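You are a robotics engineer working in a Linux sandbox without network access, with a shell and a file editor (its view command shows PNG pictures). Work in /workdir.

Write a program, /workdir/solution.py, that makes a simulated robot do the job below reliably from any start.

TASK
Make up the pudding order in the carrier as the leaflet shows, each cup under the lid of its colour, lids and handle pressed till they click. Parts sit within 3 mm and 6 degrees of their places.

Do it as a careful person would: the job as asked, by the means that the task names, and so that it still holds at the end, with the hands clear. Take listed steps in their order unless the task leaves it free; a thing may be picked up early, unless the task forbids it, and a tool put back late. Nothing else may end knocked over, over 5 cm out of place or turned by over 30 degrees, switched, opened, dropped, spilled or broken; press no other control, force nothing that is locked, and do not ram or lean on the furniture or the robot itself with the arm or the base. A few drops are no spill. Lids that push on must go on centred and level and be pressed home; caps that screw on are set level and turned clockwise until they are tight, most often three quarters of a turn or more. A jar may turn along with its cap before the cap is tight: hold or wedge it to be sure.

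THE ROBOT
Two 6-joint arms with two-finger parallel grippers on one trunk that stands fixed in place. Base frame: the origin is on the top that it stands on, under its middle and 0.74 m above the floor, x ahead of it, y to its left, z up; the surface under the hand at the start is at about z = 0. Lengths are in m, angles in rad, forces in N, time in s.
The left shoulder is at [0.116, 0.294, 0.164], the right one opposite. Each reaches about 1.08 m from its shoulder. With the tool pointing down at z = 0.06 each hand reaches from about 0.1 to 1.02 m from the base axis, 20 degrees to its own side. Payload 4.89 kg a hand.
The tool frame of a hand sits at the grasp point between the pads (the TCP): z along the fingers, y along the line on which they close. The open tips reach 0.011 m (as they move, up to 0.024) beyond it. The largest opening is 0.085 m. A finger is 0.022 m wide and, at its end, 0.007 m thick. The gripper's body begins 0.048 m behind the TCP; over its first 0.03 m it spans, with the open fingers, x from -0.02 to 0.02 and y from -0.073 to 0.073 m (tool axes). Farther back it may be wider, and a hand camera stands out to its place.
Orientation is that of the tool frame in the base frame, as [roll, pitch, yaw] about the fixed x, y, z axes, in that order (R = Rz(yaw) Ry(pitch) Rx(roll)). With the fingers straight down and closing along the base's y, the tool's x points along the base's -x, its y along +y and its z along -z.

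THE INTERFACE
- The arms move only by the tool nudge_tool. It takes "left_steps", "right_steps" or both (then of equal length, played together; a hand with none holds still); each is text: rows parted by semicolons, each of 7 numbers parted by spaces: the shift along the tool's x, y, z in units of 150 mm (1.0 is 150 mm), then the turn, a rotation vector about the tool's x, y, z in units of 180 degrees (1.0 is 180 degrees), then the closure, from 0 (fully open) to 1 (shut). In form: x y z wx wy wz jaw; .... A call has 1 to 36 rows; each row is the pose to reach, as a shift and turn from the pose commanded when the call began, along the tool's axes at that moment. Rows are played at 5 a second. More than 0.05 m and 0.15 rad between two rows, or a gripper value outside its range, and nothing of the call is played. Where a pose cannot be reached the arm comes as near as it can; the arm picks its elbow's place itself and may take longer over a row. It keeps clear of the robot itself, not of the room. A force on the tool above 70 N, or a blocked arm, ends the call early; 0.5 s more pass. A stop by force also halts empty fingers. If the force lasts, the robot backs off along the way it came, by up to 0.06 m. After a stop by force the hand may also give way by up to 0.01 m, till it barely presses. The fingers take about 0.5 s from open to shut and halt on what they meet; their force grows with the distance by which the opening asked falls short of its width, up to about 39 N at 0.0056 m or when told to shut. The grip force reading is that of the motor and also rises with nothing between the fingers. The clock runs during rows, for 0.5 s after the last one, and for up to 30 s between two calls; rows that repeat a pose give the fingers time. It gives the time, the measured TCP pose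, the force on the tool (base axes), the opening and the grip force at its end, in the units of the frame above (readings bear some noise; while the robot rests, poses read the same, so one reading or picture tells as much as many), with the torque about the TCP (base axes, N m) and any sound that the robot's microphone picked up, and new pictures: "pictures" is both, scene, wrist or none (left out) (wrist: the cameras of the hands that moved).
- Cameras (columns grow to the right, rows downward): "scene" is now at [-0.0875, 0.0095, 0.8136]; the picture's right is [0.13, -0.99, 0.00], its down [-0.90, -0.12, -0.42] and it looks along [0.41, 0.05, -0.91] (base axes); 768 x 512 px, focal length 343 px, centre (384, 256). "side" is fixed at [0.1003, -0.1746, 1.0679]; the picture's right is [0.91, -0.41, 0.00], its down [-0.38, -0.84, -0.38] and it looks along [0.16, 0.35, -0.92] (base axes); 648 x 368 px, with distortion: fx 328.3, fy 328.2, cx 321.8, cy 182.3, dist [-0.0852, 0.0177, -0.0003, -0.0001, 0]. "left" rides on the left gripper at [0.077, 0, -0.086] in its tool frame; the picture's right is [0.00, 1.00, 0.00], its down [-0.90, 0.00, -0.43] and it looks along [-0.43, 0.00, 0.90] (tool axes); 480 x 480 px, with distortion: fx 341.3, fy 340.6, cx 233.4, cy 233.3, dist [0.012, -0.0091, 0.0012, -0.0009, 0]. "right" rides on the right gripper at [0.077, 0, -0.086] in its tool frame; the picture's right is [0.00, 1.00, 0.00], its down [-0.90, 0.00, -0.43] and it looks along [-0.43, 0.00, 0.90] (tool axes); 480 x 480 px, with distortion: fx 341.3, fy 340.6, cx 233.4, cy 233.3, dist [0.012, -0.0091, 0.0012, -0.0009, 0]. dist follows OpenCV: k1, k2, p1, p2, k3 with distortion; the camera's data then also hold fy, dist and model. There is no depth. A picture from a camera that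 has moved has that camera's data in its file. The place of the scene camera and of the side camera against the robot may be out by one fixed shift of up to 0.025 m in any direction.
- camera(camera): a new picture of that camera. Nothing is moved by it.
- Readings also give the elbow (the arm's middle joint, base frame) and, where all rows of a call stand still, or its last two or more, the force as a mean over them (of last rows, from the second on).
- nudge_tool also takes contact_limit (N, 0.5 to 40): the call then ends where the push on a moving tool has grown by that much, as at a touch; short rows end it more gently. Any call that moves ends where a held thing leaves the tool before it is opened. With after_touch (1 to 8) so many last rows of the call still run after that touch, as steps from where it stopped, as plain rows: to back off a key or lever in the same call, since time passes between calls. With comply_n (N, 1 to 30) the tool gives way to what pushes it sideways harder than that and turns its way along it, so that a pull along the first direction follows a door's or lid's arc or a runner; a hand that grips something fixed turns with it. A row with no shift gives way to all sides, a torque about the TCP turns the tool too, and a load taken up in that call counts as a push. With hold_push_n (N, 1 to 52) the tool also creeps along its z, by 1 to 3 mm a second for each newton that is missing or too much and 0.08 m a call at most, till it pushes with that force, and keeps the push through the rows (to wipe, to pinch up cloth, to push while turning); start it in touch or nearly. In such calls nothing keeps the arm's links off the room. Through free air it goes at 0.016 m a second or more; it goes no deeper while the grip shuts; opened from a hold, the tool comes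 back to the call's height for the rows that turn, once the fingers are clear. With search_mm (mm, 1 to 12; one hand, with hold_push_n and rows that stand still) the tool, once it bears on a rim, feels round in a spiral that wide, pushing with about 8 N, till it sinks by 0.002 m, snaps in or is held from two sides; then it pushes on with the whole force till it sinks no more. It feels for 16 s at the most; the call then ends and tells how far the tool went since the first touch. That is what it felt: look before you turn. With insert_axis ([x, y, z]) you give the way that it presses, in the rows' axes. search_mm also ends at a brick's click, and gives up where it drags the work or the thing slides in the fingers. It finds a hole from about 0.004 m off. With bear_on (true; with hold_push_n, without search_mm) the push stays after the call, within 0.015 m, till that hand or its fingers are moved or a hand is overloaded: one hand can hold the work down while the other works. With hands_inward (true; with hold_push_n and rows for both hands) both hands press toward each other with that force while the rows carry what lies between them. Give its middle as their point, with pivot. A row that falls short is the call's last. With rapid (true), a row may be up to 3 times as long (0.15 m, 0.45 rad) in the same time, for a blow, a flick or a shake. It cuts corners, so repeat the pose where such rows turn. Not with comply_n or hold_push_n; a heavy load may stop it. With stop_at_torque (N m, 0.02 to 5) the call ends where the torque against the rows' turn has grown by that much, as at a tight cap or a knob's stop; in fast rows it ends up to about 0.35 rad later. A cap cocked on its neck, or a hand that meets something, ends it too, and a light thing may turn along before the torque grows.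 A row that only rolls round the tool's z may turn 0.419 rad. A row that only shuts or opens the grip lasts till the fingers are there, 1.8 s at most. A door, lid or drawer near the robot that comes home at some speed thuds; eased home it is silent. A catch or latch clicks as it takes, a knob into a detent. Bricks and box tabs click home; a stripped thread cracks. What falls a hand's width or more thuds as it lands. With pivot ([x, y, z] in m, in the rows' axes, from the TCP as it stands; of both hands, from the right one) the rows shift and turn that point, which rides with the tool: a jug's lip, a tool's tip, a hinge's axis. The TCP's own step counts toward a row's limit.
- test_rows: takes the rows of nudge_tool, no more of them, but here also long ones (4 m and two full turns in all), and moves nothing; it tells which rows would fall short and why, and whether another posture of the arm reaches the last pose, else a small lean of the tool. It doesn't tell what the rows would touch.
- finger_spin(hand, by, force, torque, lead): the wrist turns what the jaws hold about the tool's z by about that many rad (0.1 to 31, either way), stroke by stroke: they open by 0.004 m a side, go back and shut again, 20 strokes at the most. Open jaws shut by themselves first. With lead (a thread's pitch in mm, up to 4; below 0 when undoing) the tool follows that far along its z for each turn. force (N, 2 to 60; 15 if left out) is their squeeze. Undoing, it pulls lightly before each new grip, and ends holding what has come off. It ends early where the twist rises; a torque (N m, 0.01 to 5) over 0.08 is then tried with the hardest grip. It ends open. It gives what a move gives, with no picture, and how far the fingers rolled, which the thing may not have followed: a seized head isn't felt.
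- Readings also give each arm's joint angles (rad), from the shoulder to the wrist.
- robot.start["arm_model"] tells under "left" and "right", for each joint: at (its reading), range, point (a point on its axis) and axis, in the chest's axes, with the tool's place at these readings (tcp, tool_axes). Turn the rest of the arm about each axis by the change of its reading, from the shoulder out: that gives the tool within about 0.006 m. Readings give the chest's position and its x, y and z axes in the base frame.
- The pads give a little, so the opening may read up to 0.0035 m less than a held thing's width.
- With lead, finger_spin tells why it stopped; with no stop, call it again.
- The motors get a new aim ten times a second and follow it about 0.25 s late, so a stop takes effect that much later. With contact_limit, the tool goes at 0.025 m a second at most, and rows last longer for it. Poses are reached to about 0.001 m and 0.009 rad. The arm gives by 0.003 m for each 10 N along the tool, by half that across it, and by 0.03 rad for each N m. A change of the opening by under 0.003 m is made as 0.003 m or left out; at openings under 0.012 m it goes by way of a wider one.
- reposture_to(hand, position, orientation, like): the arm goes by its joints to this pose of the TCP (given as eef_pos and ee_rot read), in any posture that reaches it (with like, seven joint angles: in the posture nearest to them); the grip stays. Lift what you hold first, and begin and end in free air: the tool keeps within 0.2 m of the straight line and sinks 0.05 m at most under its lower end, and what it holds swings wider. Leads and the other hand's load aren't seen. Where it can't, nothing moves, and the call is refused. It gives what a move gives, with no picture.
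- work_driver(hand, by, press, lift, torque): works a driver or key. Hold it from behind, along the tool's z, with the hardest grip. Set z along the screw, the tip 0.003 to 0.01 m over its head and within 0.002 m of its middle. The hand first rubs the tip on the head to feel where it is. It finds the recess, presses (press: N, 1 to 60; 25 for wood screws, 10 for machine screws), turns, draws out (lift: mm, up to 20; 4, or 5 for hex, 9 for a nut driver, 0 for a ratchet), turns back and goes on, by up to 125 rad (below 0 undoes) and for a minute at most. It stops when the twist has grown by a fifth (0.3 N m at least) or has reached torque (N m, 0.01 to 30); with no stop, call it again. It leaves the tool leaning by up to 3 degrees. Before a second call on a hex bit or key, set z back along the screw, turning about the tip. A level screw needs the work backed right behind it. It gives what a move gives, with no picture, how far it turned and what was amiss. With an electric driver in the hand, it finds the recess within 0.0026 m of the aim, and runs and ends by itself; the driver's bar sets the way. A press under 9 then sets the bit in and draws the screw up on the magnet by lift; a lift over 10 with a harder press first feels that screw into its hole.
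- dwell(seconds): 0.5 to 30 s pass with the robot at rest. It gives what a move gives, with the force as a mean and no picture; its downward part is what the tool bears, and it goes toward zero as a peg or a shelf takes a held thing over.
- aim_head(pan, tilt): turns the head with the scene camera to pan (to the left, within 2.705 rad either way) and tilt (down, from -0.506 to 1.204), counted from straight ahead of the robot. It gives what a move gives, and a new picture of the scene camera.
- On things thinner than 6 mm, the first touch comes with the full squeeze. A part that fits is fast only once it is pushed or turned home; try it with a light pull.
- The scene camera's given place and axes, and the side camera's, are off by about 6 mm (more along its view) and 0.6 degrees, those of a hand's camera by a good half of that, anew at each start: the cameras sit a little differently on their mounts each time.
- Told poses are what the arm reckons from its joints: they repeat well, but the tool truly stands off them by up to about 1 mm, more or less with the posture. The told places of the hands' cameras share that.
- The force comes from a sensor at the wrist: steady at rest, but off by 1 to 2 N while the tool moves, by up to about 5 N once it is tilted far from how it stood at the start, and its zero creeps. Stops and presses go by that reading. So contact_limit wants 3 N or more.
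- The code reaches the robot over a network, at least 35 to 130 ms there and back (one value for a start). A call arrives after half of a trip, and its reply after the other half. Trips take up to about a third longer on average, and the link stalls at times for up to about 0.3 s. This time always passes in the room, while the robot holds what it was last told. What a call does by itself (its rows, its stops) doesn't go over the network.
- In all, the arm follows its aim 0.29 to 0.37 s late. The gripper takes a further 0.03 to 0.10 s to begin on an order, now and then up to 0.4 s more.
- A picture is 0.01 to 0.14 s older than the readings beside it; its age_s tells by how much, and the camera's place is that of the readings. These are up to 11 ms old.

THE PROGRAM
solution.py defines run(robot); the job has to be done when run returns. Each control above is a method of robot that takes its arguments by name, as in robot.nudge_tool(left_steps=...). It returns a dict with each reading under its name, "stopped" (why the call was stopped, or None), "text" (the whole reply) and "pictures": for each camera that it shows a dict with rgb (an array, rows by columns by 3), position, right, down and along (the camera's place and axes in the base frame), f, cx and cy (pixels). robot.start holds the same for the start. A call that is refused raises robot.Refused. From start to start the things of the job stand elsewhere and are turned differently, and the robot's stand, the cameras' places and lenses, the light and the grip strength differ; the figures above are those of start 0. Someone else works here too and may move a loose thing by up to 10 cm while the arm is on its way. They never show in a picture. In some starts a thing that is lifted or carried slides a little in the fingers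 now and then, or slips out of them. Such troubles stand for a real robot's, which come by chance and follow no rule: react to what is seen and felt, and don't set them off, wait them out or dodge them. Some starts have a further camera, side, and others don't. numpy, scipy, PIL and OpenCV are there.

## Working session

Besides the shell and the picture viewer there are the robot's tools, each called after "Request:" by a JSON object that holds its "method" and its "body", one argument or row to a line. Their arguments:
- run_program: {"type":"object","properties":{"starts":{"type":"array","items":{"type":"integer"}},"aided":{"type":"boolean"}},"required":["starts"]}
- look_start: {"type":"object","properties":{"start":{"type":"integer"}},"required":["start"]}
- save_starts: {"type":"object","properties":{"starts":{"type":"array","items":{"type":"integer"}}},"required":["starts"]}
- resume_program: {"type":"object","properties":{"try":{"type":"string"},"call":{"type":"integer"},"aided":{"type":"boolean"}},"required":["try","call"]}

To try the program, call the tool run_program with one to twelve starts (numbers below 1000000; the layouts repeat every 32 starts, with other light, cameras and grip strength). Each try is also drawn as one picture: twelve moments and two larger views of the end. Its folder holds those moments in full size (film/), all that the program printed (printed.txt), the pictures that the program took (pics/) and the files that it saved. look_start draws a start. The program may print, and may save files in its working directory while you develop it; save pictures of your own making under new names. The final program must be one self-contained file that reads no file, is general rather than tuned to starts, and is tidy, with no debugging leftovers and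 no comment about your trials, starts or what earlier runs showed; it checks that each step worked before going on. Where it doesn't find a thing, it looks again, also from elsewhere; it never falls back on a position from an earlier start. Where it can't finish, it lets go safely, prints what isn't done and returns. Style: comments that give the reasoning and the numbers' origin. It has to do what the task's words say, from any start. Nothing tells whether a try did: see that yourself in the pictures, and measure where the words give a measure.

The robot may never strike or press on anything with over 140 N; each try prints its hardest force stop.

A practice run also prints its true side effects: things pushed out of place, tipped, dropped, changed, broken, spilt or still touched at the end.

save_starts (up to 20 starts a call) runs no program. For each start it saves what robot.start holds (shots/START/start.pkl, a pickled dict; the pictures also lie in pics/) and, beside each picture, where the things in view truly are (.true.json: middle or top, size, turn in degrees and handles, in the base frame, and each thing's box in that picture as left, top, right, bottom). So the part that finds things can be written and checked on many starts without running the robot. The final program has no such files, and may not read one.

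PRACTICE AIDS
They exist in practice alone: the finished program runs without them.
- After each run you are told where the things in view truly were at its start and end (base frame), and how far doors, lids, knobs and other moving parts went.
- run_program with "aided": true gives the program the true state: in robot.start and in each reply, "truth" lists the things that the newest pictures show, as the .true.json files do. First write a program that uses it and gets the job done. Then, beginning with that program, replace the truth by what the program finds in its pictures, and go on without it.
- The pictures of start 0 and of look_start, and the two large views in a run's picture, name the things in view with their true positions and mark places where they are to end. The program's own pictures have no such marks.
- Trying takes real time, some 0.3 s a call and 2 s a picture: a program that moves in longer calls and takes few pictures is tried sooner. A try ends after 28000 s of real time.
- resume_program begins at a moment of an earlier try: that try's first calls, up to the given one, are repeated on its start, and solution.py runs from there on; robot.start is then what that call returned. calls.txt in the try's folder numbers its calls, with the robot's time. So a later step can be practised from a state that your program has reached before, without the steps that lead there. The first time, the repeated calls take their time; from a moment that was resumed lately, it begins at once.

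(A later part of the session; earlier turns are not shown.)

```bash
cd /workdir && ls && wc -l parts/* && cat parts/a_geo.py parts/b_things.py
```

```text
aided.sh
an4.py
dbg.py
devfoot.py
e1.py
e2.py
e3.py
e4.py
explib.py
fake.py
fall.sh
g.py
kin0.py
lay.py
layouts.json
lg.py
m.py
mklay.py
mont.py
mont2.py
notes.txt
old
p.sh
parts
pics
runs
shots
solution.py
start0
stub.py
stub_eyes.py
t1.py
t2.py
t3.py
t4.py
v
  185 parts/a_geo.py
  124 parts/b_things.py
  285 parts/d_motion.py
  496 parts/e_task.py
 1090 total
import itertools
from collections import namedtuple

import cv2
import numpy as np
from scipy.spatial.transform import Rotation

PI = np.pi
HANDS = ("left", "right")


# ----------------------------------------------------------------------------
# Poses: 4 x 4 matrices, singly or in stacks
# ----------------------------------------------------------------------------

def shift(x=0.0, y=0.0, z=0.0):
    x, y, z = np.broadcast_arrays(x, y, z)
    pose = np.tile(np.eye(4), x.shape + (1, 1))
    pose[..., :3, 3] = np.stack([x, y, z], -1)
    return pose


def turn(axis, angle):
    i, j = {"x": (1, 2), "y": (2, 0), "z": (0, 1)}[axis]
    pose = np.tile(np.eye(4), np.shape(angle) + (1, 1))
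    pose[..., i, i] = pose[..., j, j] = np.cos(angle)
    pose[..., j, i] = np.sin(angle)
    pose[..., i, j] = -np.sin(angle)
    return pose


def from_vector(vector):
    """The pose of a shift (first three numbers) and a rotation vector (last three)."""
    pose = shift(*vector[:3])
    pose[:3, :3] = Rotation.from_rotvec(vector[3:]).as_matrix()
    return pose


def to_vector(pose):
    return np.concatenate([pose[..., :3, 3], Rotation.from_matrix(pose[..., :3, :3]).as_rotvec()], -1)


def inverse(pose):
    return np.linalg.inv(pose)


def apply(pose, points):
    return points @ np.swapaxes(pose[..., :3, :3], -1, -2) + pose[..., None, :3, 3]


def norm(vectors):
    return np.sqrt(np.sum(np.square(vectors), -1))


def unit(vectors):
    return vectors / np.maximum(norm(vectors), 1e-12)[..., None]


def wrap(angle, period=2 * PI):
    return (angle + period / 2) % period - period / 2


def heading(pose):
    return np.arctan2(pose[..., 1, 0], pose[..., 0, 0])


def slant(pose):
    """The angle between a thing's own z axis and the vertical."""
    return np.arccos(np.clip(pose[..., 2, 2], -1, 1))


def downward(yaw=0.0, lean=0.0):
    """Fingers down. At yaw 0 the camera is on the robot's side; a positive lean raises it."""
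    return turn("z", yaw) @ turn("y", PI + np.asarray(lean))


def segment_distance(points, start, end):
    along = end - start
    share = np.sum((points - start) * along, -1) / np.maximum(np.sum(along * along, -1), 1e-12)
    return norm(points - start - np.clip(share, 0, 1)[..., None] * along)


# ----------------------------------------------------------------------------
# The robot's shape and kinematics
# ----------------------------------------------------------------------------

# Link lengths as robot.start["arm_model"] gives them: upper arm, forearm, the wrist's offset
# to the side, the link between the wrist's axes, and from there to the grasp point.
UPPER_ARM, FOREARM, WRIST_SIDE, WRIST_LINK, TOOL_LENGTH = 0.425, 0.392, 0.134, 0.1, 0.242
FULL_OPENING = 0.085
MIRROR = np.diag([1.0, -1.0, 1.0, 1.0])

# A hand's camera in the tool frame, and the middle of the part of its view that no finger hides.
CAMERA_PLACE, CLEAR_SIGHT = np.array([0.077, 0.0, -0.086]), np.array([-0.26, 0.0, 0.966])

# The post of the head as capsules (start, end, radius): foot, plate and pole.
HEAD_POST = [(np.array(start), np.array(end), radius) for start, end, radius in (
    ((0.0, 0.0, 0.0), (0.0, 0.0, 0.08), 0.047),
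    ((0.045, 0.0, 0.125), (-0.09, 0.0, 0.125), 0.03),
    ((-0.01, 0.0, 0.13), (-0.12, 0.0, 0.8), 0.025))]


def tip_reach(opening):
    """How far the tips stand beyond the grasp point: they swing on a 57 mm link."""
    return np.sqrt(0.057 ** 2 - (opening / 2 - 0.0055) ** 2) - 0.0325


def hand_balls(opening):
    """The gripper as balls (x, y, z, radius) in the tool frame, measured from side views."""
    inner, tip = opening / 2, tip_reach(opening)
    knuckle = np.array([0.0, 0.06, -0.072 - 0.3 * opening])
    joint = np.array([0.0, inner + 0.017, tip - 0.051])
    finger = [(x, inner + out, tip, 0.0) for x in (-0.011, 0.011) for out in (0.0, 0.007)]
    finger += [(x, inner + 0.0035, tip - 0.004, 0.004) for x in (-0.007, 0.0, 0.007)]
    finger += [(x, inner + 0.0065, tip - back, 0.0065)
               for x in (-0.005, 0.005) for back in (0.012, 0.022, 0.032)]
    finger += [(*(joint + share * (knuckle - joint)), 0.013) for share in (0, 0.33, 0.67, 1)]
    finger += [(0.0, inner / 2 + 0.013, tip / 2 - 0.06, 0.018), (0.0, 0.022, -0.075, 0.024)]
    finger = np.array(finger)
    body = [(0, 0, -0.115, 0.041), (0, 0, -0.145, 0.041),
            (0.083, 0, -0.099, 0.021), (0.055, 0, -0.112, 0.013),      # camera and its stalk
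            (-0.042, 0, -0.097, 0.023), (-0.042, 0, -0.112, 0.023)]    # box at the back
    return np.vstack([finger, finger * [1, -1, 1, 1], body])


class Kinematics:
    """One arm in its usual posture: elbow up, wrist outward. The left mirrors the right."""

    def __init__(self, start, hand):
        model = start["arm_model"][hand]
        self.shoulder = np.array(start["chest position"]) + model["point"][0]
        self.limits = np.delete(np.array(model["range"]), 2, 0)
        self.side = 1.0 if hand == "right" else -1.0

    def solve(self, tool):
        """Joint angles for tool poses, and each pose's distance (rad) from the joints' ends."""
        local = shift(*-self.shoulder) @ tool
        if self.side < 0:
            local = MIRROR @ local @ MIRROR
        wrist = local[..., :3, 3] - TOOL_LENGTH * local[..., :3, 2]
        out = np.sqrt(np.maximum(wrist[..., 0] ** 2 + wrist[..., 1] ** 2 - WRIST_SIDE ** 2, 1e-9))
        swing = wrap(np.arctan2(wrist[..., 1], wrist[..., 0]) - np.arctan2(WRIST_SIDE, out))
        rest = turn("z", -swing) @ local @ turn("y", PI)
        pitch = np.arctan2(rest[..., 0, 2], rest[..., 2, 2])
        sideways = np.arcsin(np.clip(-rest[..., 1, 2], -1, 1))
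        roll = -np.arctan2(rest[..., 1, 0], rest[..., 1, 1])
        ahead = out - WRIST_LINK * np.cos(pitch)
        up = wrist[..., 2] + WRIST_LINK * np.sin(pitch)
        elbow = np.arccos(np.clip((ahead ** 2 + up ** 2 - UPPER_ARM ** 2 - FOREARM ** 2)
                                  / (2 * UPPER_ARM * FOREARM), -1, 1))
        lift = np.arctan2(ahead, up) - np.arctan2(FOREARM * np.sin(elbow),
                                                  UPPER_ARM + FOREARM * np.cos(elbow))
        joints = np.stack([swing, lift, elbow, lift + elbow - pitch, PI / 2 - sideways, roll], -1)
        slack = np.minimum(joints - self.limits[:, 0], self.limits[:, 1] - joints).min(-1)
        # The singular postures count as ends too: wrist stretched, wrist over the base, arm straight.
        slack = np.minimum.reduce([slack, 1.25 - np.abs(sideways), 4 * (out - 0.05), elbow - 0.2])
        return joints, slack

    def links(self, joints):
        """Capsules (start, end, radius) from the pedestal out to the flange."""
        swing, lift, elbow, bend, twist, _ = np.moveaxis(joints, -1, 0)
        zero = np.zeros_like(swing)
        forward = np.stack([np.cos(swing), self.side * np.sin(swing), zero], -1)
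        inward = np.stack([-np.sin(swing), self.side * np.cos(swing), zero], -1)
        up = np.stack([zero, zero, zero + 1], -1)

        def direction(angle):
            return np.sin(angle)[..., None] * forward + np.cos(angle)[..., None] * up

        pitch = lift + elbow - bend
        base = self.shoulder + 0 * up
        at_elbow = base + UPPER_ARM * direction(lift)
        at_wrist = at_elbow + FOREARM * direction(lift + elbow)
        first = at_wrist + WRIST_SIDE * inward
        second = first + WRIST_LINK * direction(pitch + PI / 2)
        along = np.cos(twist)[..., None] * inward - np.sin(twist)[..., None] * direction(pitch)
        return [(base - 0.164 * up, base - 0.1 * up, 0.075),
                (base - 0.1 * up, base + 0.02 * up, 0.06),
                (base + 0.04 * inward, base + 0.158 * inward, 0.06),
                (base + 0.138 * inward, at_elbow + 0.138 * inward, 0.05),
                (at_elbow + 0.027 * inward, at_elbow + 0.147 * inward, 0.058),
                (at_elbow + 0.007 * inward, at_wrist + 0.007 * inward, 0.04),
                (at_wrist - 0.013 * inward, first, 0.042),
                (first - 0.1 * (second - first), second, 0.042),
                (second - 0.02 * along, second + 0.08 * along, 0.042)]


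# ----------------------------------------------------------------------------
# The things of the job. Each one's frame has its origin under its middle when it stands upright.
# Sizes are measured in rectified close-ups and between the jaws.
# ----------------------------------------------------------------------------

# The carrier has its x along the labelled front, and -y toward it.
CARRIER_HALF, CARRIER_TOP, CARRIER_FLOOR = 0.092, 0.03, 0.004
WELL_PITCH, WELL_RADIUS, SOCKET_RADIUS = 0.046, 0.0277, 0.014
SLOT_Y, SLOT_HALF = -0.077, 0.0115
LID_SEAT = 0.06              # a lid that has clicked reaches 4 mm down over the cup's rim
LEAFLET_LEAN = 0.52          # its sheet leans back by 30 degrees from its front edge

# The leaflet's steps 2 to 5 in their order, with the wells that its view from above gives them.
WELLS = {"yellow": (-1, 1), "green": (1, 1), "pink": (-1, -1), "brown": (1, -1)}

# Solids as rounded prisms: half width in x and in y, corner radius, bottom, top.
SOLIDS = {
    "carrier": [(CARRIER_HALF, CARRIER_HALF, 0.009, 0.0, CARRIER_TOP)],
    "cup": [(0.031, 0.031, 0.031, 0.045, 0.06), (0.028, 0.028, 0.028, 0.022, 0.045),
            (0.025, 0.025, 0.025, 0.0, 0.022)],
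    "lid": [(0.034, 0.034, 0.034, 0.0, 0.006), (0.027, 0.027, 0.027, 0.006, 0.016)],
    "spoons": [(0.0095, 0.0095, 0.001, 0.0, 0.055), (0.0088, 0.007, 0.001, 0.055, 0.088)],
    "handle": [(0.012, 0.012, 0.012, 0.0, 0.032), (0.007, 0.007, 0.007, 0.032, 0.104),
               (0.04, 0.008, 0.002, 0.104, 0.12)],
    "holder": [(0.03, 0.03, 0.03, 0.0, 0.003), (0.017, 0.017, 0.017, 0.0, 0.02)],
    "leaflet": [(0.21, 0.0965, 0.001, 0.0, 0.265)],
}

# The ways in which a thing can rest on the table, the right way up first. Lying, the cup and
# the handle are propped by their wider end.
RESTS = {kind: [np.eye(4)] for kind in SOLIDS}
RESTS["cup"] += [shift(0, 0, 0.0228) @ turn("x", 1.44), shift(0, 0, 0.06) @ turn("x", PI)]
RESTS["lid"] += [shift(0, 0, 0.016) @ turn("x", PI)]
RESTS["spoons"] += [shift(0, 0, 0.0095) @ turn("x", PI / 2) @ turn("z", spin) for spin in (0, PI / 2)]
RESTS["handle"] += [shift(0, 0, 0.013) @ turn("x", 1.61)]


def ring(radius, height, count):
    angle = np.arange(count) * 2 * PI / count
    return np.stack([radius * np.cos(angle), radius * np.sin(angle), np.full(count, height)], -1)


def with_radius(points, radius):
    return np.hstack([points, np.full((len(points), 1), radius)])


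# What a carried thing takes up, as balls.
CARRIED = {
    "cup": with_radius(np.vstack([ring(0.014, 0.01, 8), ring(0.021, 0.05, 8)]), 0.012),
    "lid": with_radius(ring(0.027, 0.007, 12), 0.008),
    "spoons": with_radius(np.linspace((0, 0, 0.01), (0, 0, 0.08), 5), 0.013),
    "handle": with_radius(np.vstack([np.linspace((0, 0, 0.01), (0, 0, 0.1), 6),
                                     np.linspace((-0.032, 0, 0.112), (0.032, 0, 0.112), 4)]), 0.012),
}


class Thing:
    def __init__(self, kind, colour=None, seat=None):
        self.kind, self.colour = kind, colour
        self.name = f"{colour} {kind}" if colour else kind
        self.seat = seat         # where it belongs, in the carrier's frame
        self.pose = None         # in the base frame; None while its place is not known
        self.grip = None         # in the tool frame while it is held
        self.seated = False
        self.last_place = None   # where to begin looking once it is lost
        self.middle = np.array([0, 0, max(solid[4] for solid in SOLIDS[kind]) / 2])
        # The turns about its own axis that leave it the same.
        count = {"cup": 24, "lid": 24, "holder": 24, "spoons": 2, "handle": 2}.get(kind, 1)
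        self.spins = turn("z", np.arange(count) * 2 * PI / count)
        self.round = count > 2

    @property
    def place(self):
        """Where its middle is."""
        return apply(self.pose, self.middle[None])[0]

    def lose(self):
        if self.pose is not None:
            self.last_place = self.place
        self.pose, self.grip, self.seated = None, None, False

    def distance(self, points):
        """Signed distance of points from the thing's surface."""
        x, y, z = np.moveaxis(apply(inverse(self.pose), points), -1, 0)
        nearest = np.inf
        for half_x, half_y, corner, bottom, top in SOLIDS[self.kind]:
            dx, dy = np.abs(x) - half_x + corner, np.abs(y) - half_y + corner
            side = (np.hypot(np.maximum(dx, 0), np.maximum(dy, 0))
                    + np.minimum(np.maximum(dx, dy), 0) - corner)
            end = np.maximum(bottom - z, z - top)
            nearest = np.minimum(nearest, np.hypot(np.maximum(side, 0), np.maximum(end, 0))
                                 + np.minimum(np.maximum(side, end), 0))
        if self.kind == "leaflet":
            front = SOLIDS["leaflet"][0][1]
            nearest = np.maximum(nearest, z * np.sin(LEAFLET_LEAN) - (y + front) * np.cos(LEAFLET_LEAN))
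        return nearest


class World:
    """What the robot believes about the table."""

    def __init__(self):
        self.carrier, self.leaflet, self.holder = Thing("carrier"), Thing("leaflet"), Thing("holder")
        wells = {colour: np.multiply(well, WELL_PITCH) for colour, well in WELLS.items()}
        self.cups = {colour: Thing("cup", colour, shift(*at, CARRIER_FLOOR)) for colour, at in wells.items()}
        self.lids = {colour: Thing("lid", colour, shift(*at, LID_SEAT)) for colour, at in wells.items()}
        self.spoons = Thing("spoons", seat=shift(0, SLOT_Y, CARRIER_FLOOR))
        self.handle = Thing("handle", seat=shift(0, 0, CARRIER_FLOOR))
        self.parts = [*self.cups.values(), *self.lids.values(), self.spoons, self.handle]
        self.things = [self.leaflet, self.carrier, *self.parts, self.holder]

    def seat_of(self, part):
        return self.carrier.pose @ part.seat

    def follow_carrier(self):
        """What sits in the carrier goes where the carrier goes."""
        for part in self.parts:
            if part.seated:
                part.pose = None if self.carrier.pose is None else self.seat_of(part)

    def known(self):
        return [thing for thing in self.things if thing.pose is not None]
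```

```bash
cd /workdir && cat parts/d_motion.py
```

```text
# ----------------------------------------------------------------------------
# Moving the arms
# ----------------------------------------------------------------------------

class Setback(Exception):
    """A step did not go as planned; it may be tried again."""


# Gaps kept in planning. test_rows shows that the controller refuses to come within 28 mm of
# the big links and 22 mm of the head's pole, and within 0.1 rad of a joint's end.
LINK_GAP, POLE_GAP, POST_GAP, JOINT_GAP = 0.031, 0.026, 0.007, 0.13
TRAVEL_GAP = 0.012           # from things and from the other hand while travelling
CLOSE_GAP = 0.002            # from them on the last, slow stretch
LINK_BULK = 0.02             # the links' ends reach this much beyond their capsules
ROOT_RADIUS = 0.09           # the root of the upper arm hangs low enough to brush the spoon pack
ROW_SHIFT, ROW_TURN = 0.03, 0.12     # per row, well under the limits of 0.05 m and 0.15 rad


def tool_state(pose):
    """A tool pose as x, y, z, yaw and its tilt from the vertical (a rotation vector's x and y)."""
    upright = pose @ turn("y", -PI)
    tilt = unit(np.cross([0, 0, 1], upright[:3, 2])) * slant(upright)
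    yaw = heading(from_vector([0, 0, 0, *-tilt]) @ upright)
    return np.array([*pose[:3, 3], yaw, *(turn("z", -yaw)[:2, :3] @ tilt)])


def state_pose(states):
    x, y, z, yaw = states[:, :4].T
    tilt = shift(0 * x)
    tilt[:, :3, :3] = Rotation.from_rotvec(np.pad(states[:, 4:], ((0, 0), (0, 1)))).as_matrix()
    return shift(x, y, z) @ turn("z", yaw) @ tilt @ turn("y", PI)


def sweep(corners):
    """Tool poses, one to a row, through the given states. The arm lags, so it eases into
    each corner in order not to cut it."""
    states = []
    for first, last in zip(corners, corners[1:]):
        count = int(max(norm((last - first)[:3]) / ROW_SHIFT, norm((last - first)[3:]) / ROW_TURN)) + 3
        middle = np.arange(count) + 0.5
        progress = np.cumsum(np.minimum(1, np.minimum(middle, count - middle) / 2))
        states.extend(first + np.outer(progress / progress[-1], last - first))
    return state_pose(np.array(states))


class Arm:
    def __init__(self, rig, hand):
        self.rig, self.hand = rig, hand
        self.kinematics = Kinematics(rig.reply, hand)
        self.aim = self.pose         # the pose last commanded; rows count from it
        self.opening = min(self.width, FULL_OPENING)
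        self.load = None

    def reading(self, name):
        return self.rig.reply[f"{self.hand}_{name}"]

    @property
    def pose(self):
        pose = shift(*self.reading("eef_pos"))
        pose[:3, :3] = Rotation.from_euler("xyz", self.reading("ee_rot")).as_matrix()
        return pose

    @property
    def joints(self):
        return np.delete(self.reading("joint angles"), 2)        # the third of seven is a dummy

    @property
    def width(self):
        return min(self.reading("gripper_width"), FULL_OPENING)

    @property
    def holding(self):
        """Whether something keeps the jaws from the opening asked."""
        return self.width > self.opening + 0.0015

    @property
    def force(self):
        return np.array(self.rig.reply.get(f"{self.hand}_mean force", self.reading("force")))

    @property
    def other(self):
        return next(arm for arm in self.rig.arms if arm is not self)

    @property
    def as_obstacle(self):
        return self.pose, self.width

    def stance(self, swing, out, height, lean=0.0):
        """The tool pose with the arm swung toward the middle by swing and reaching out so far."""
        side = self.kinematics.side
        return (shift(*self.kinematics.shoulder[:2]) @ turn("z", side * swing)
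                @ shift(out, side * WRIST_SIDE, height) @ downward(0, lean))

    # -- Planning --

    def clearance(self, poses, opening, gap, other=None, ignore=None, load=None):
        """By how much (m) each tool pose keeps all its gaps; negative where it does not.

        other is the other arm's (pose, opening), or None to leave that arm out.
        load is (kind, grip) of a carried thing; ignore is a thing that may be touched.
        """
        joints, slack = self.kinematics.solve(poses)
        links = self.kinematics.links(joints)
        shape = hand_balls(opening)
        if load:
            carried = CARRIED[load[0]]
            shape = np.vstack([shape, np.hstack([apply(load[1], carried[:, :3]), carried[:, 3:]])])
        centres, radii = [apply(poses, shape[:, :3])], [shape[:, 3]]
        for (start, end, radius), count in zip(links[:2:-1], (3, 4, 4, 9, 3, 8)):
            centres.append(np.moveaxis(np.linspace(start, end, count), 0, -2))
            radii.append(np.full(count, radius))
        centres, radii = np.concatenate(centres, -2), np.concatenate(radii)
        hand, with_wrist, everything = slice(len(shape)), slice(len(shape) + 11), slice(None)

        def from_capsule(capsule, part):
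            start, end, radius = capsule
            distance = segment_distance(centres[:, part], start[..., None, :], end[..., None, :])
            return (distance - radii[part]).min(-1) - radius

        gaps = [0.1 * (slack - JOINT_GAP), from_capsule(links[5], hand) - LINK_GAP]
        gaps += [from_capsule(link, with_wrist) - LINK_GAP for link in links[:4]]
        gaps += [from_capsule(capsule, with_wrist) - POST_GAP for capsule in HEAD_POST]
        gaps += [from_capsule(HEAD_POST[2], slice(with_wrist.stop, None)) - POLE_GAP]
        if other:
            their_joints, _ = self.other.kinematics.solve(other[0])
            gaps += [from_capsule(link, everything) - LINK_GAP
                     for link in self.other.kinematics.links(their_joints)]
            theirs = hand_balls(other[1])
            near = (norm(centres - other[0][:3, 3]) < 0.25).any(-1)
            apart = np.full(len(poses), np.inf)
            apart[near] = (norm(centres[near][:, :, None] - apply(other[0], theirs[:, :3]))
                           - radii[:, None] - theirs[:, 3]).min((1, 2)) - gap
            gaps.append(apart)

        # Against the room the upper arm counts by its root alone; the rest of it is high up.
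        centres, radii = centres[:, :-7], radii[:-7] + gap
        radii[hand.stop:] += LINK_BULK
        radii[-1] = ROOT_RADIUS
        for thing in self.rig.world.known():
            if thing is not ignore and thing is not self.load:
                spare = 0.008 if thing.kind == "leaflet" else 0        # it is measured less well
                gaps.append((thing.distance(centres) - radii).min(-1) - spare)
        # The table, the wall behind the leaflet, and what stands on the benches to either side,
        # none of it taller than the leaflet.
        x, y, z = np.moveaxis(centres, -1, 0)
        benches = np.maximum(np.minimum(0.7 - np.abs(y), np.maximum(0.5 - x, 0.6 - np.abs(y))), z - 0.3)
        gaps.append((np.minimum.reduce([z + 0.001, 0.76 - x, benches]) - radii).min(-1))
        return np.minimum.reduce(gaps)

    def route(self, start, goal, opening, other, load=None, ignore=None, tries=120):
        """Tool poses that lead clear from start to goal, or None: straight if that will do,
        else up and over, round the arm's base, or by corners spread over the space above."""
        def room(poses):
            return self.clearance(poses, opening, TRAVEL_GAP, other, ignore, load)

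        ends = np.array([start, goal])
        at_start, at_goal = room(ends)
        if at_goal < -0.006:
            return None
        needed = min(0, at_start, at_goal) - 0.002
        # The wrist cannot turn through its end stop, so its angles at both ends give the way round.
        first, last = tool_state(start), tool_state(goal)
        joints, _ = self.kinematics.solve(ends)
        change = self.kinematics.side * (np.diff(joints[:, 0]) - np.diff(joints[:, 5]))[0]
        last[3] = first[3] + change + wrap(last[3] - first[3] - change)

        def ways():
            yield np.empty((0, 6))
            for rise in (0.03, 0.07, 0.13):
                corners = np.array([first, last])
                corners[:, 2] = np.maximum(corners[:, 2], corners[:, 2].min() + rise)
                yield corners
            base = self.kinematics.shoulder[:2] @ (1, 1j)
            corners = np.linspace(first, last, 5)
            arc = base + np.exp(np.linspace(*np.log(corners[[0, -1], :2] @ (1, 1j) - base), 5))
            corners[:, 0], corners[:, 1] = arc.real, arc.imag
            yield corners[1:-1]
            chance = np.random.default_rng(0)
            for attempt in range(tries):
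                count = 1 + attempt % 2
                corners = first + np.sort(chance.uniform(0, 1, (count, 1)), 0) * (last - first)
                yield corners + min(1, 0.25 + attempt / 40) * chance.uniform(
                    (-0.2, -0.2, 0, -0.6, 0, 0), (0.2, 0.2, 0.2, 0.6, 0, 0), (count, 6))

        for corners in ways():
            if len(corners) and room(state_pose(corners)).min() < needed:
                continue
            poses = sweep([first, *corners, last])
            joints, _ = self.kinematics.solve(np.concatenate([[start], poses]))
            if (np.abs(np.diff(joints, axis=0)).max() < 0.5 and room(poses[2::4]).min() > needed
                    and room(poses).min() > needed):
                return poses
        return None

    # -- Acting --

    def play(self, poses, pressing=False, **options):
        """Runs through the tool poses; returns whether the call was stopped on the way.

        Rows count from the pose last commanded, which is never told. Unless the tool presses on
        something, the measured pose stands for it, so that no error can build up.
        """
        poses = np.array(poses)
        while len(poses):
            rows = to_vector(inverse(self.aim) @ poses[:36])
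            # A rotation vector wraps at half a turn, so a call ends before that.
            far = np.flatnonzero(norm(rows[:, 3:]) > 2.8)
            rows = rows[:far[0]] if len(far) else rows
            closure = np.clip(1 - self.opening / FULL_OPENING, 0, 1)
            text = ";".join(" ".join(f"{value:.5f}" for value in (*row[:3] / 0.15, *row[3:] / PI, closure))
                            for row in rows)
            reply = self.rig.call("nudge_tool", **{f"{self.hand}_steps": text}, **options)
            fell_short = any("out of reach" in key for key in reply)
            on_course = pressing and not fell_short and not reply["stopped"]
            self.aim, poses = poses[len(rows) - 1] if on_course else self.pose, poses[len(rows):]
            if self.load:
                self.load.pose = self.pose @ self.load.grip
                if not self.holding or "left the tool" in (reply["stopped"] or ""):
                    part, self.load = self.load, None
                    part.lose()
                    raise Setback(f"the {part.name} slipped out of the {self.hand} hand")
            if fell_short:
                raise Setback(f"the {self.hand} arm fell short of a pose")
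            if reply["stopped"]:
                return True
        return False

    def follow(self, poses):
        if self.play([*poses, poses[-1]]):
            raise Setback(f"the {self.hand} arm was stopped: {self.rig.reply['stopped']}")

    def straight(self, goal):
        """A short, exact move through free air."""
        first, last = tool_state(self.aim), tool_state(goal)
        last[3] = first[3] + wrap(last[3] - first[3])
        self.follow(sweep([first, last]))
        if norm(self.pose[:3, 3] - goal[:3, 3]) > 0.0006:
            self.follow([goal])

    def travel(self, goal):
        load = (self.load.kind, self.load.grip) if self.load else None
        poses = self.route(self.aim, goal, max(self.width, self.opening), self.other.as_obstacle, load)
        if poses is None:
            raise Setback(f"the {self.hand} arm has no clear way")
        self.follow(poses)

    def feel_to(self, goal, limit):
        """Creeps straight to the goal; returns whether a push of limit newtons ended it sooner."""
        step = to_vector(inverse(self.aim) @ goal)
        count = int(max(norm(step[:3]) / 0.0025, norm(step[3:]) / 0.03)) + 1
        poses = [self.aim @ from_vector(step * (row + 1) / count) for row in range(count)]
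        return self.play(poses, contact_limit=limit)

    def hold(self, part, grip):
        self.load, part.grip, part.pose = part, grip, self.pose @ grip

    def release(self):
        self.load.grip, self.load = None, None

    def jaws(self, opening):
        self.opening = np.clip(opening, 0, FULL_OPENING)
        self.play([self.aim] * 3)


class Rig:
    """The robot with its latest reply, its two arms and what it has heard."""

    def __init__(self, robot, world):
        self.robot, self.world = robot, world
        self.reply = robot.start
        self.heard = []
        self.arms = [Arm(self, hand) for hand in HANDS]

    def call(self, name, **arguments):
        try:
            reply = getattr(self.robot, name)(**arguments)
        except self.robot.Refused as refusal:
            raise Setback(f"{name} was refused: {refusal}") from refusal
        if "left_eef_pos" in reply:
            self.reply = reply
        if reply.get("heard"):
            self.heard.append(str(reply["heard"]))
        return reply
```

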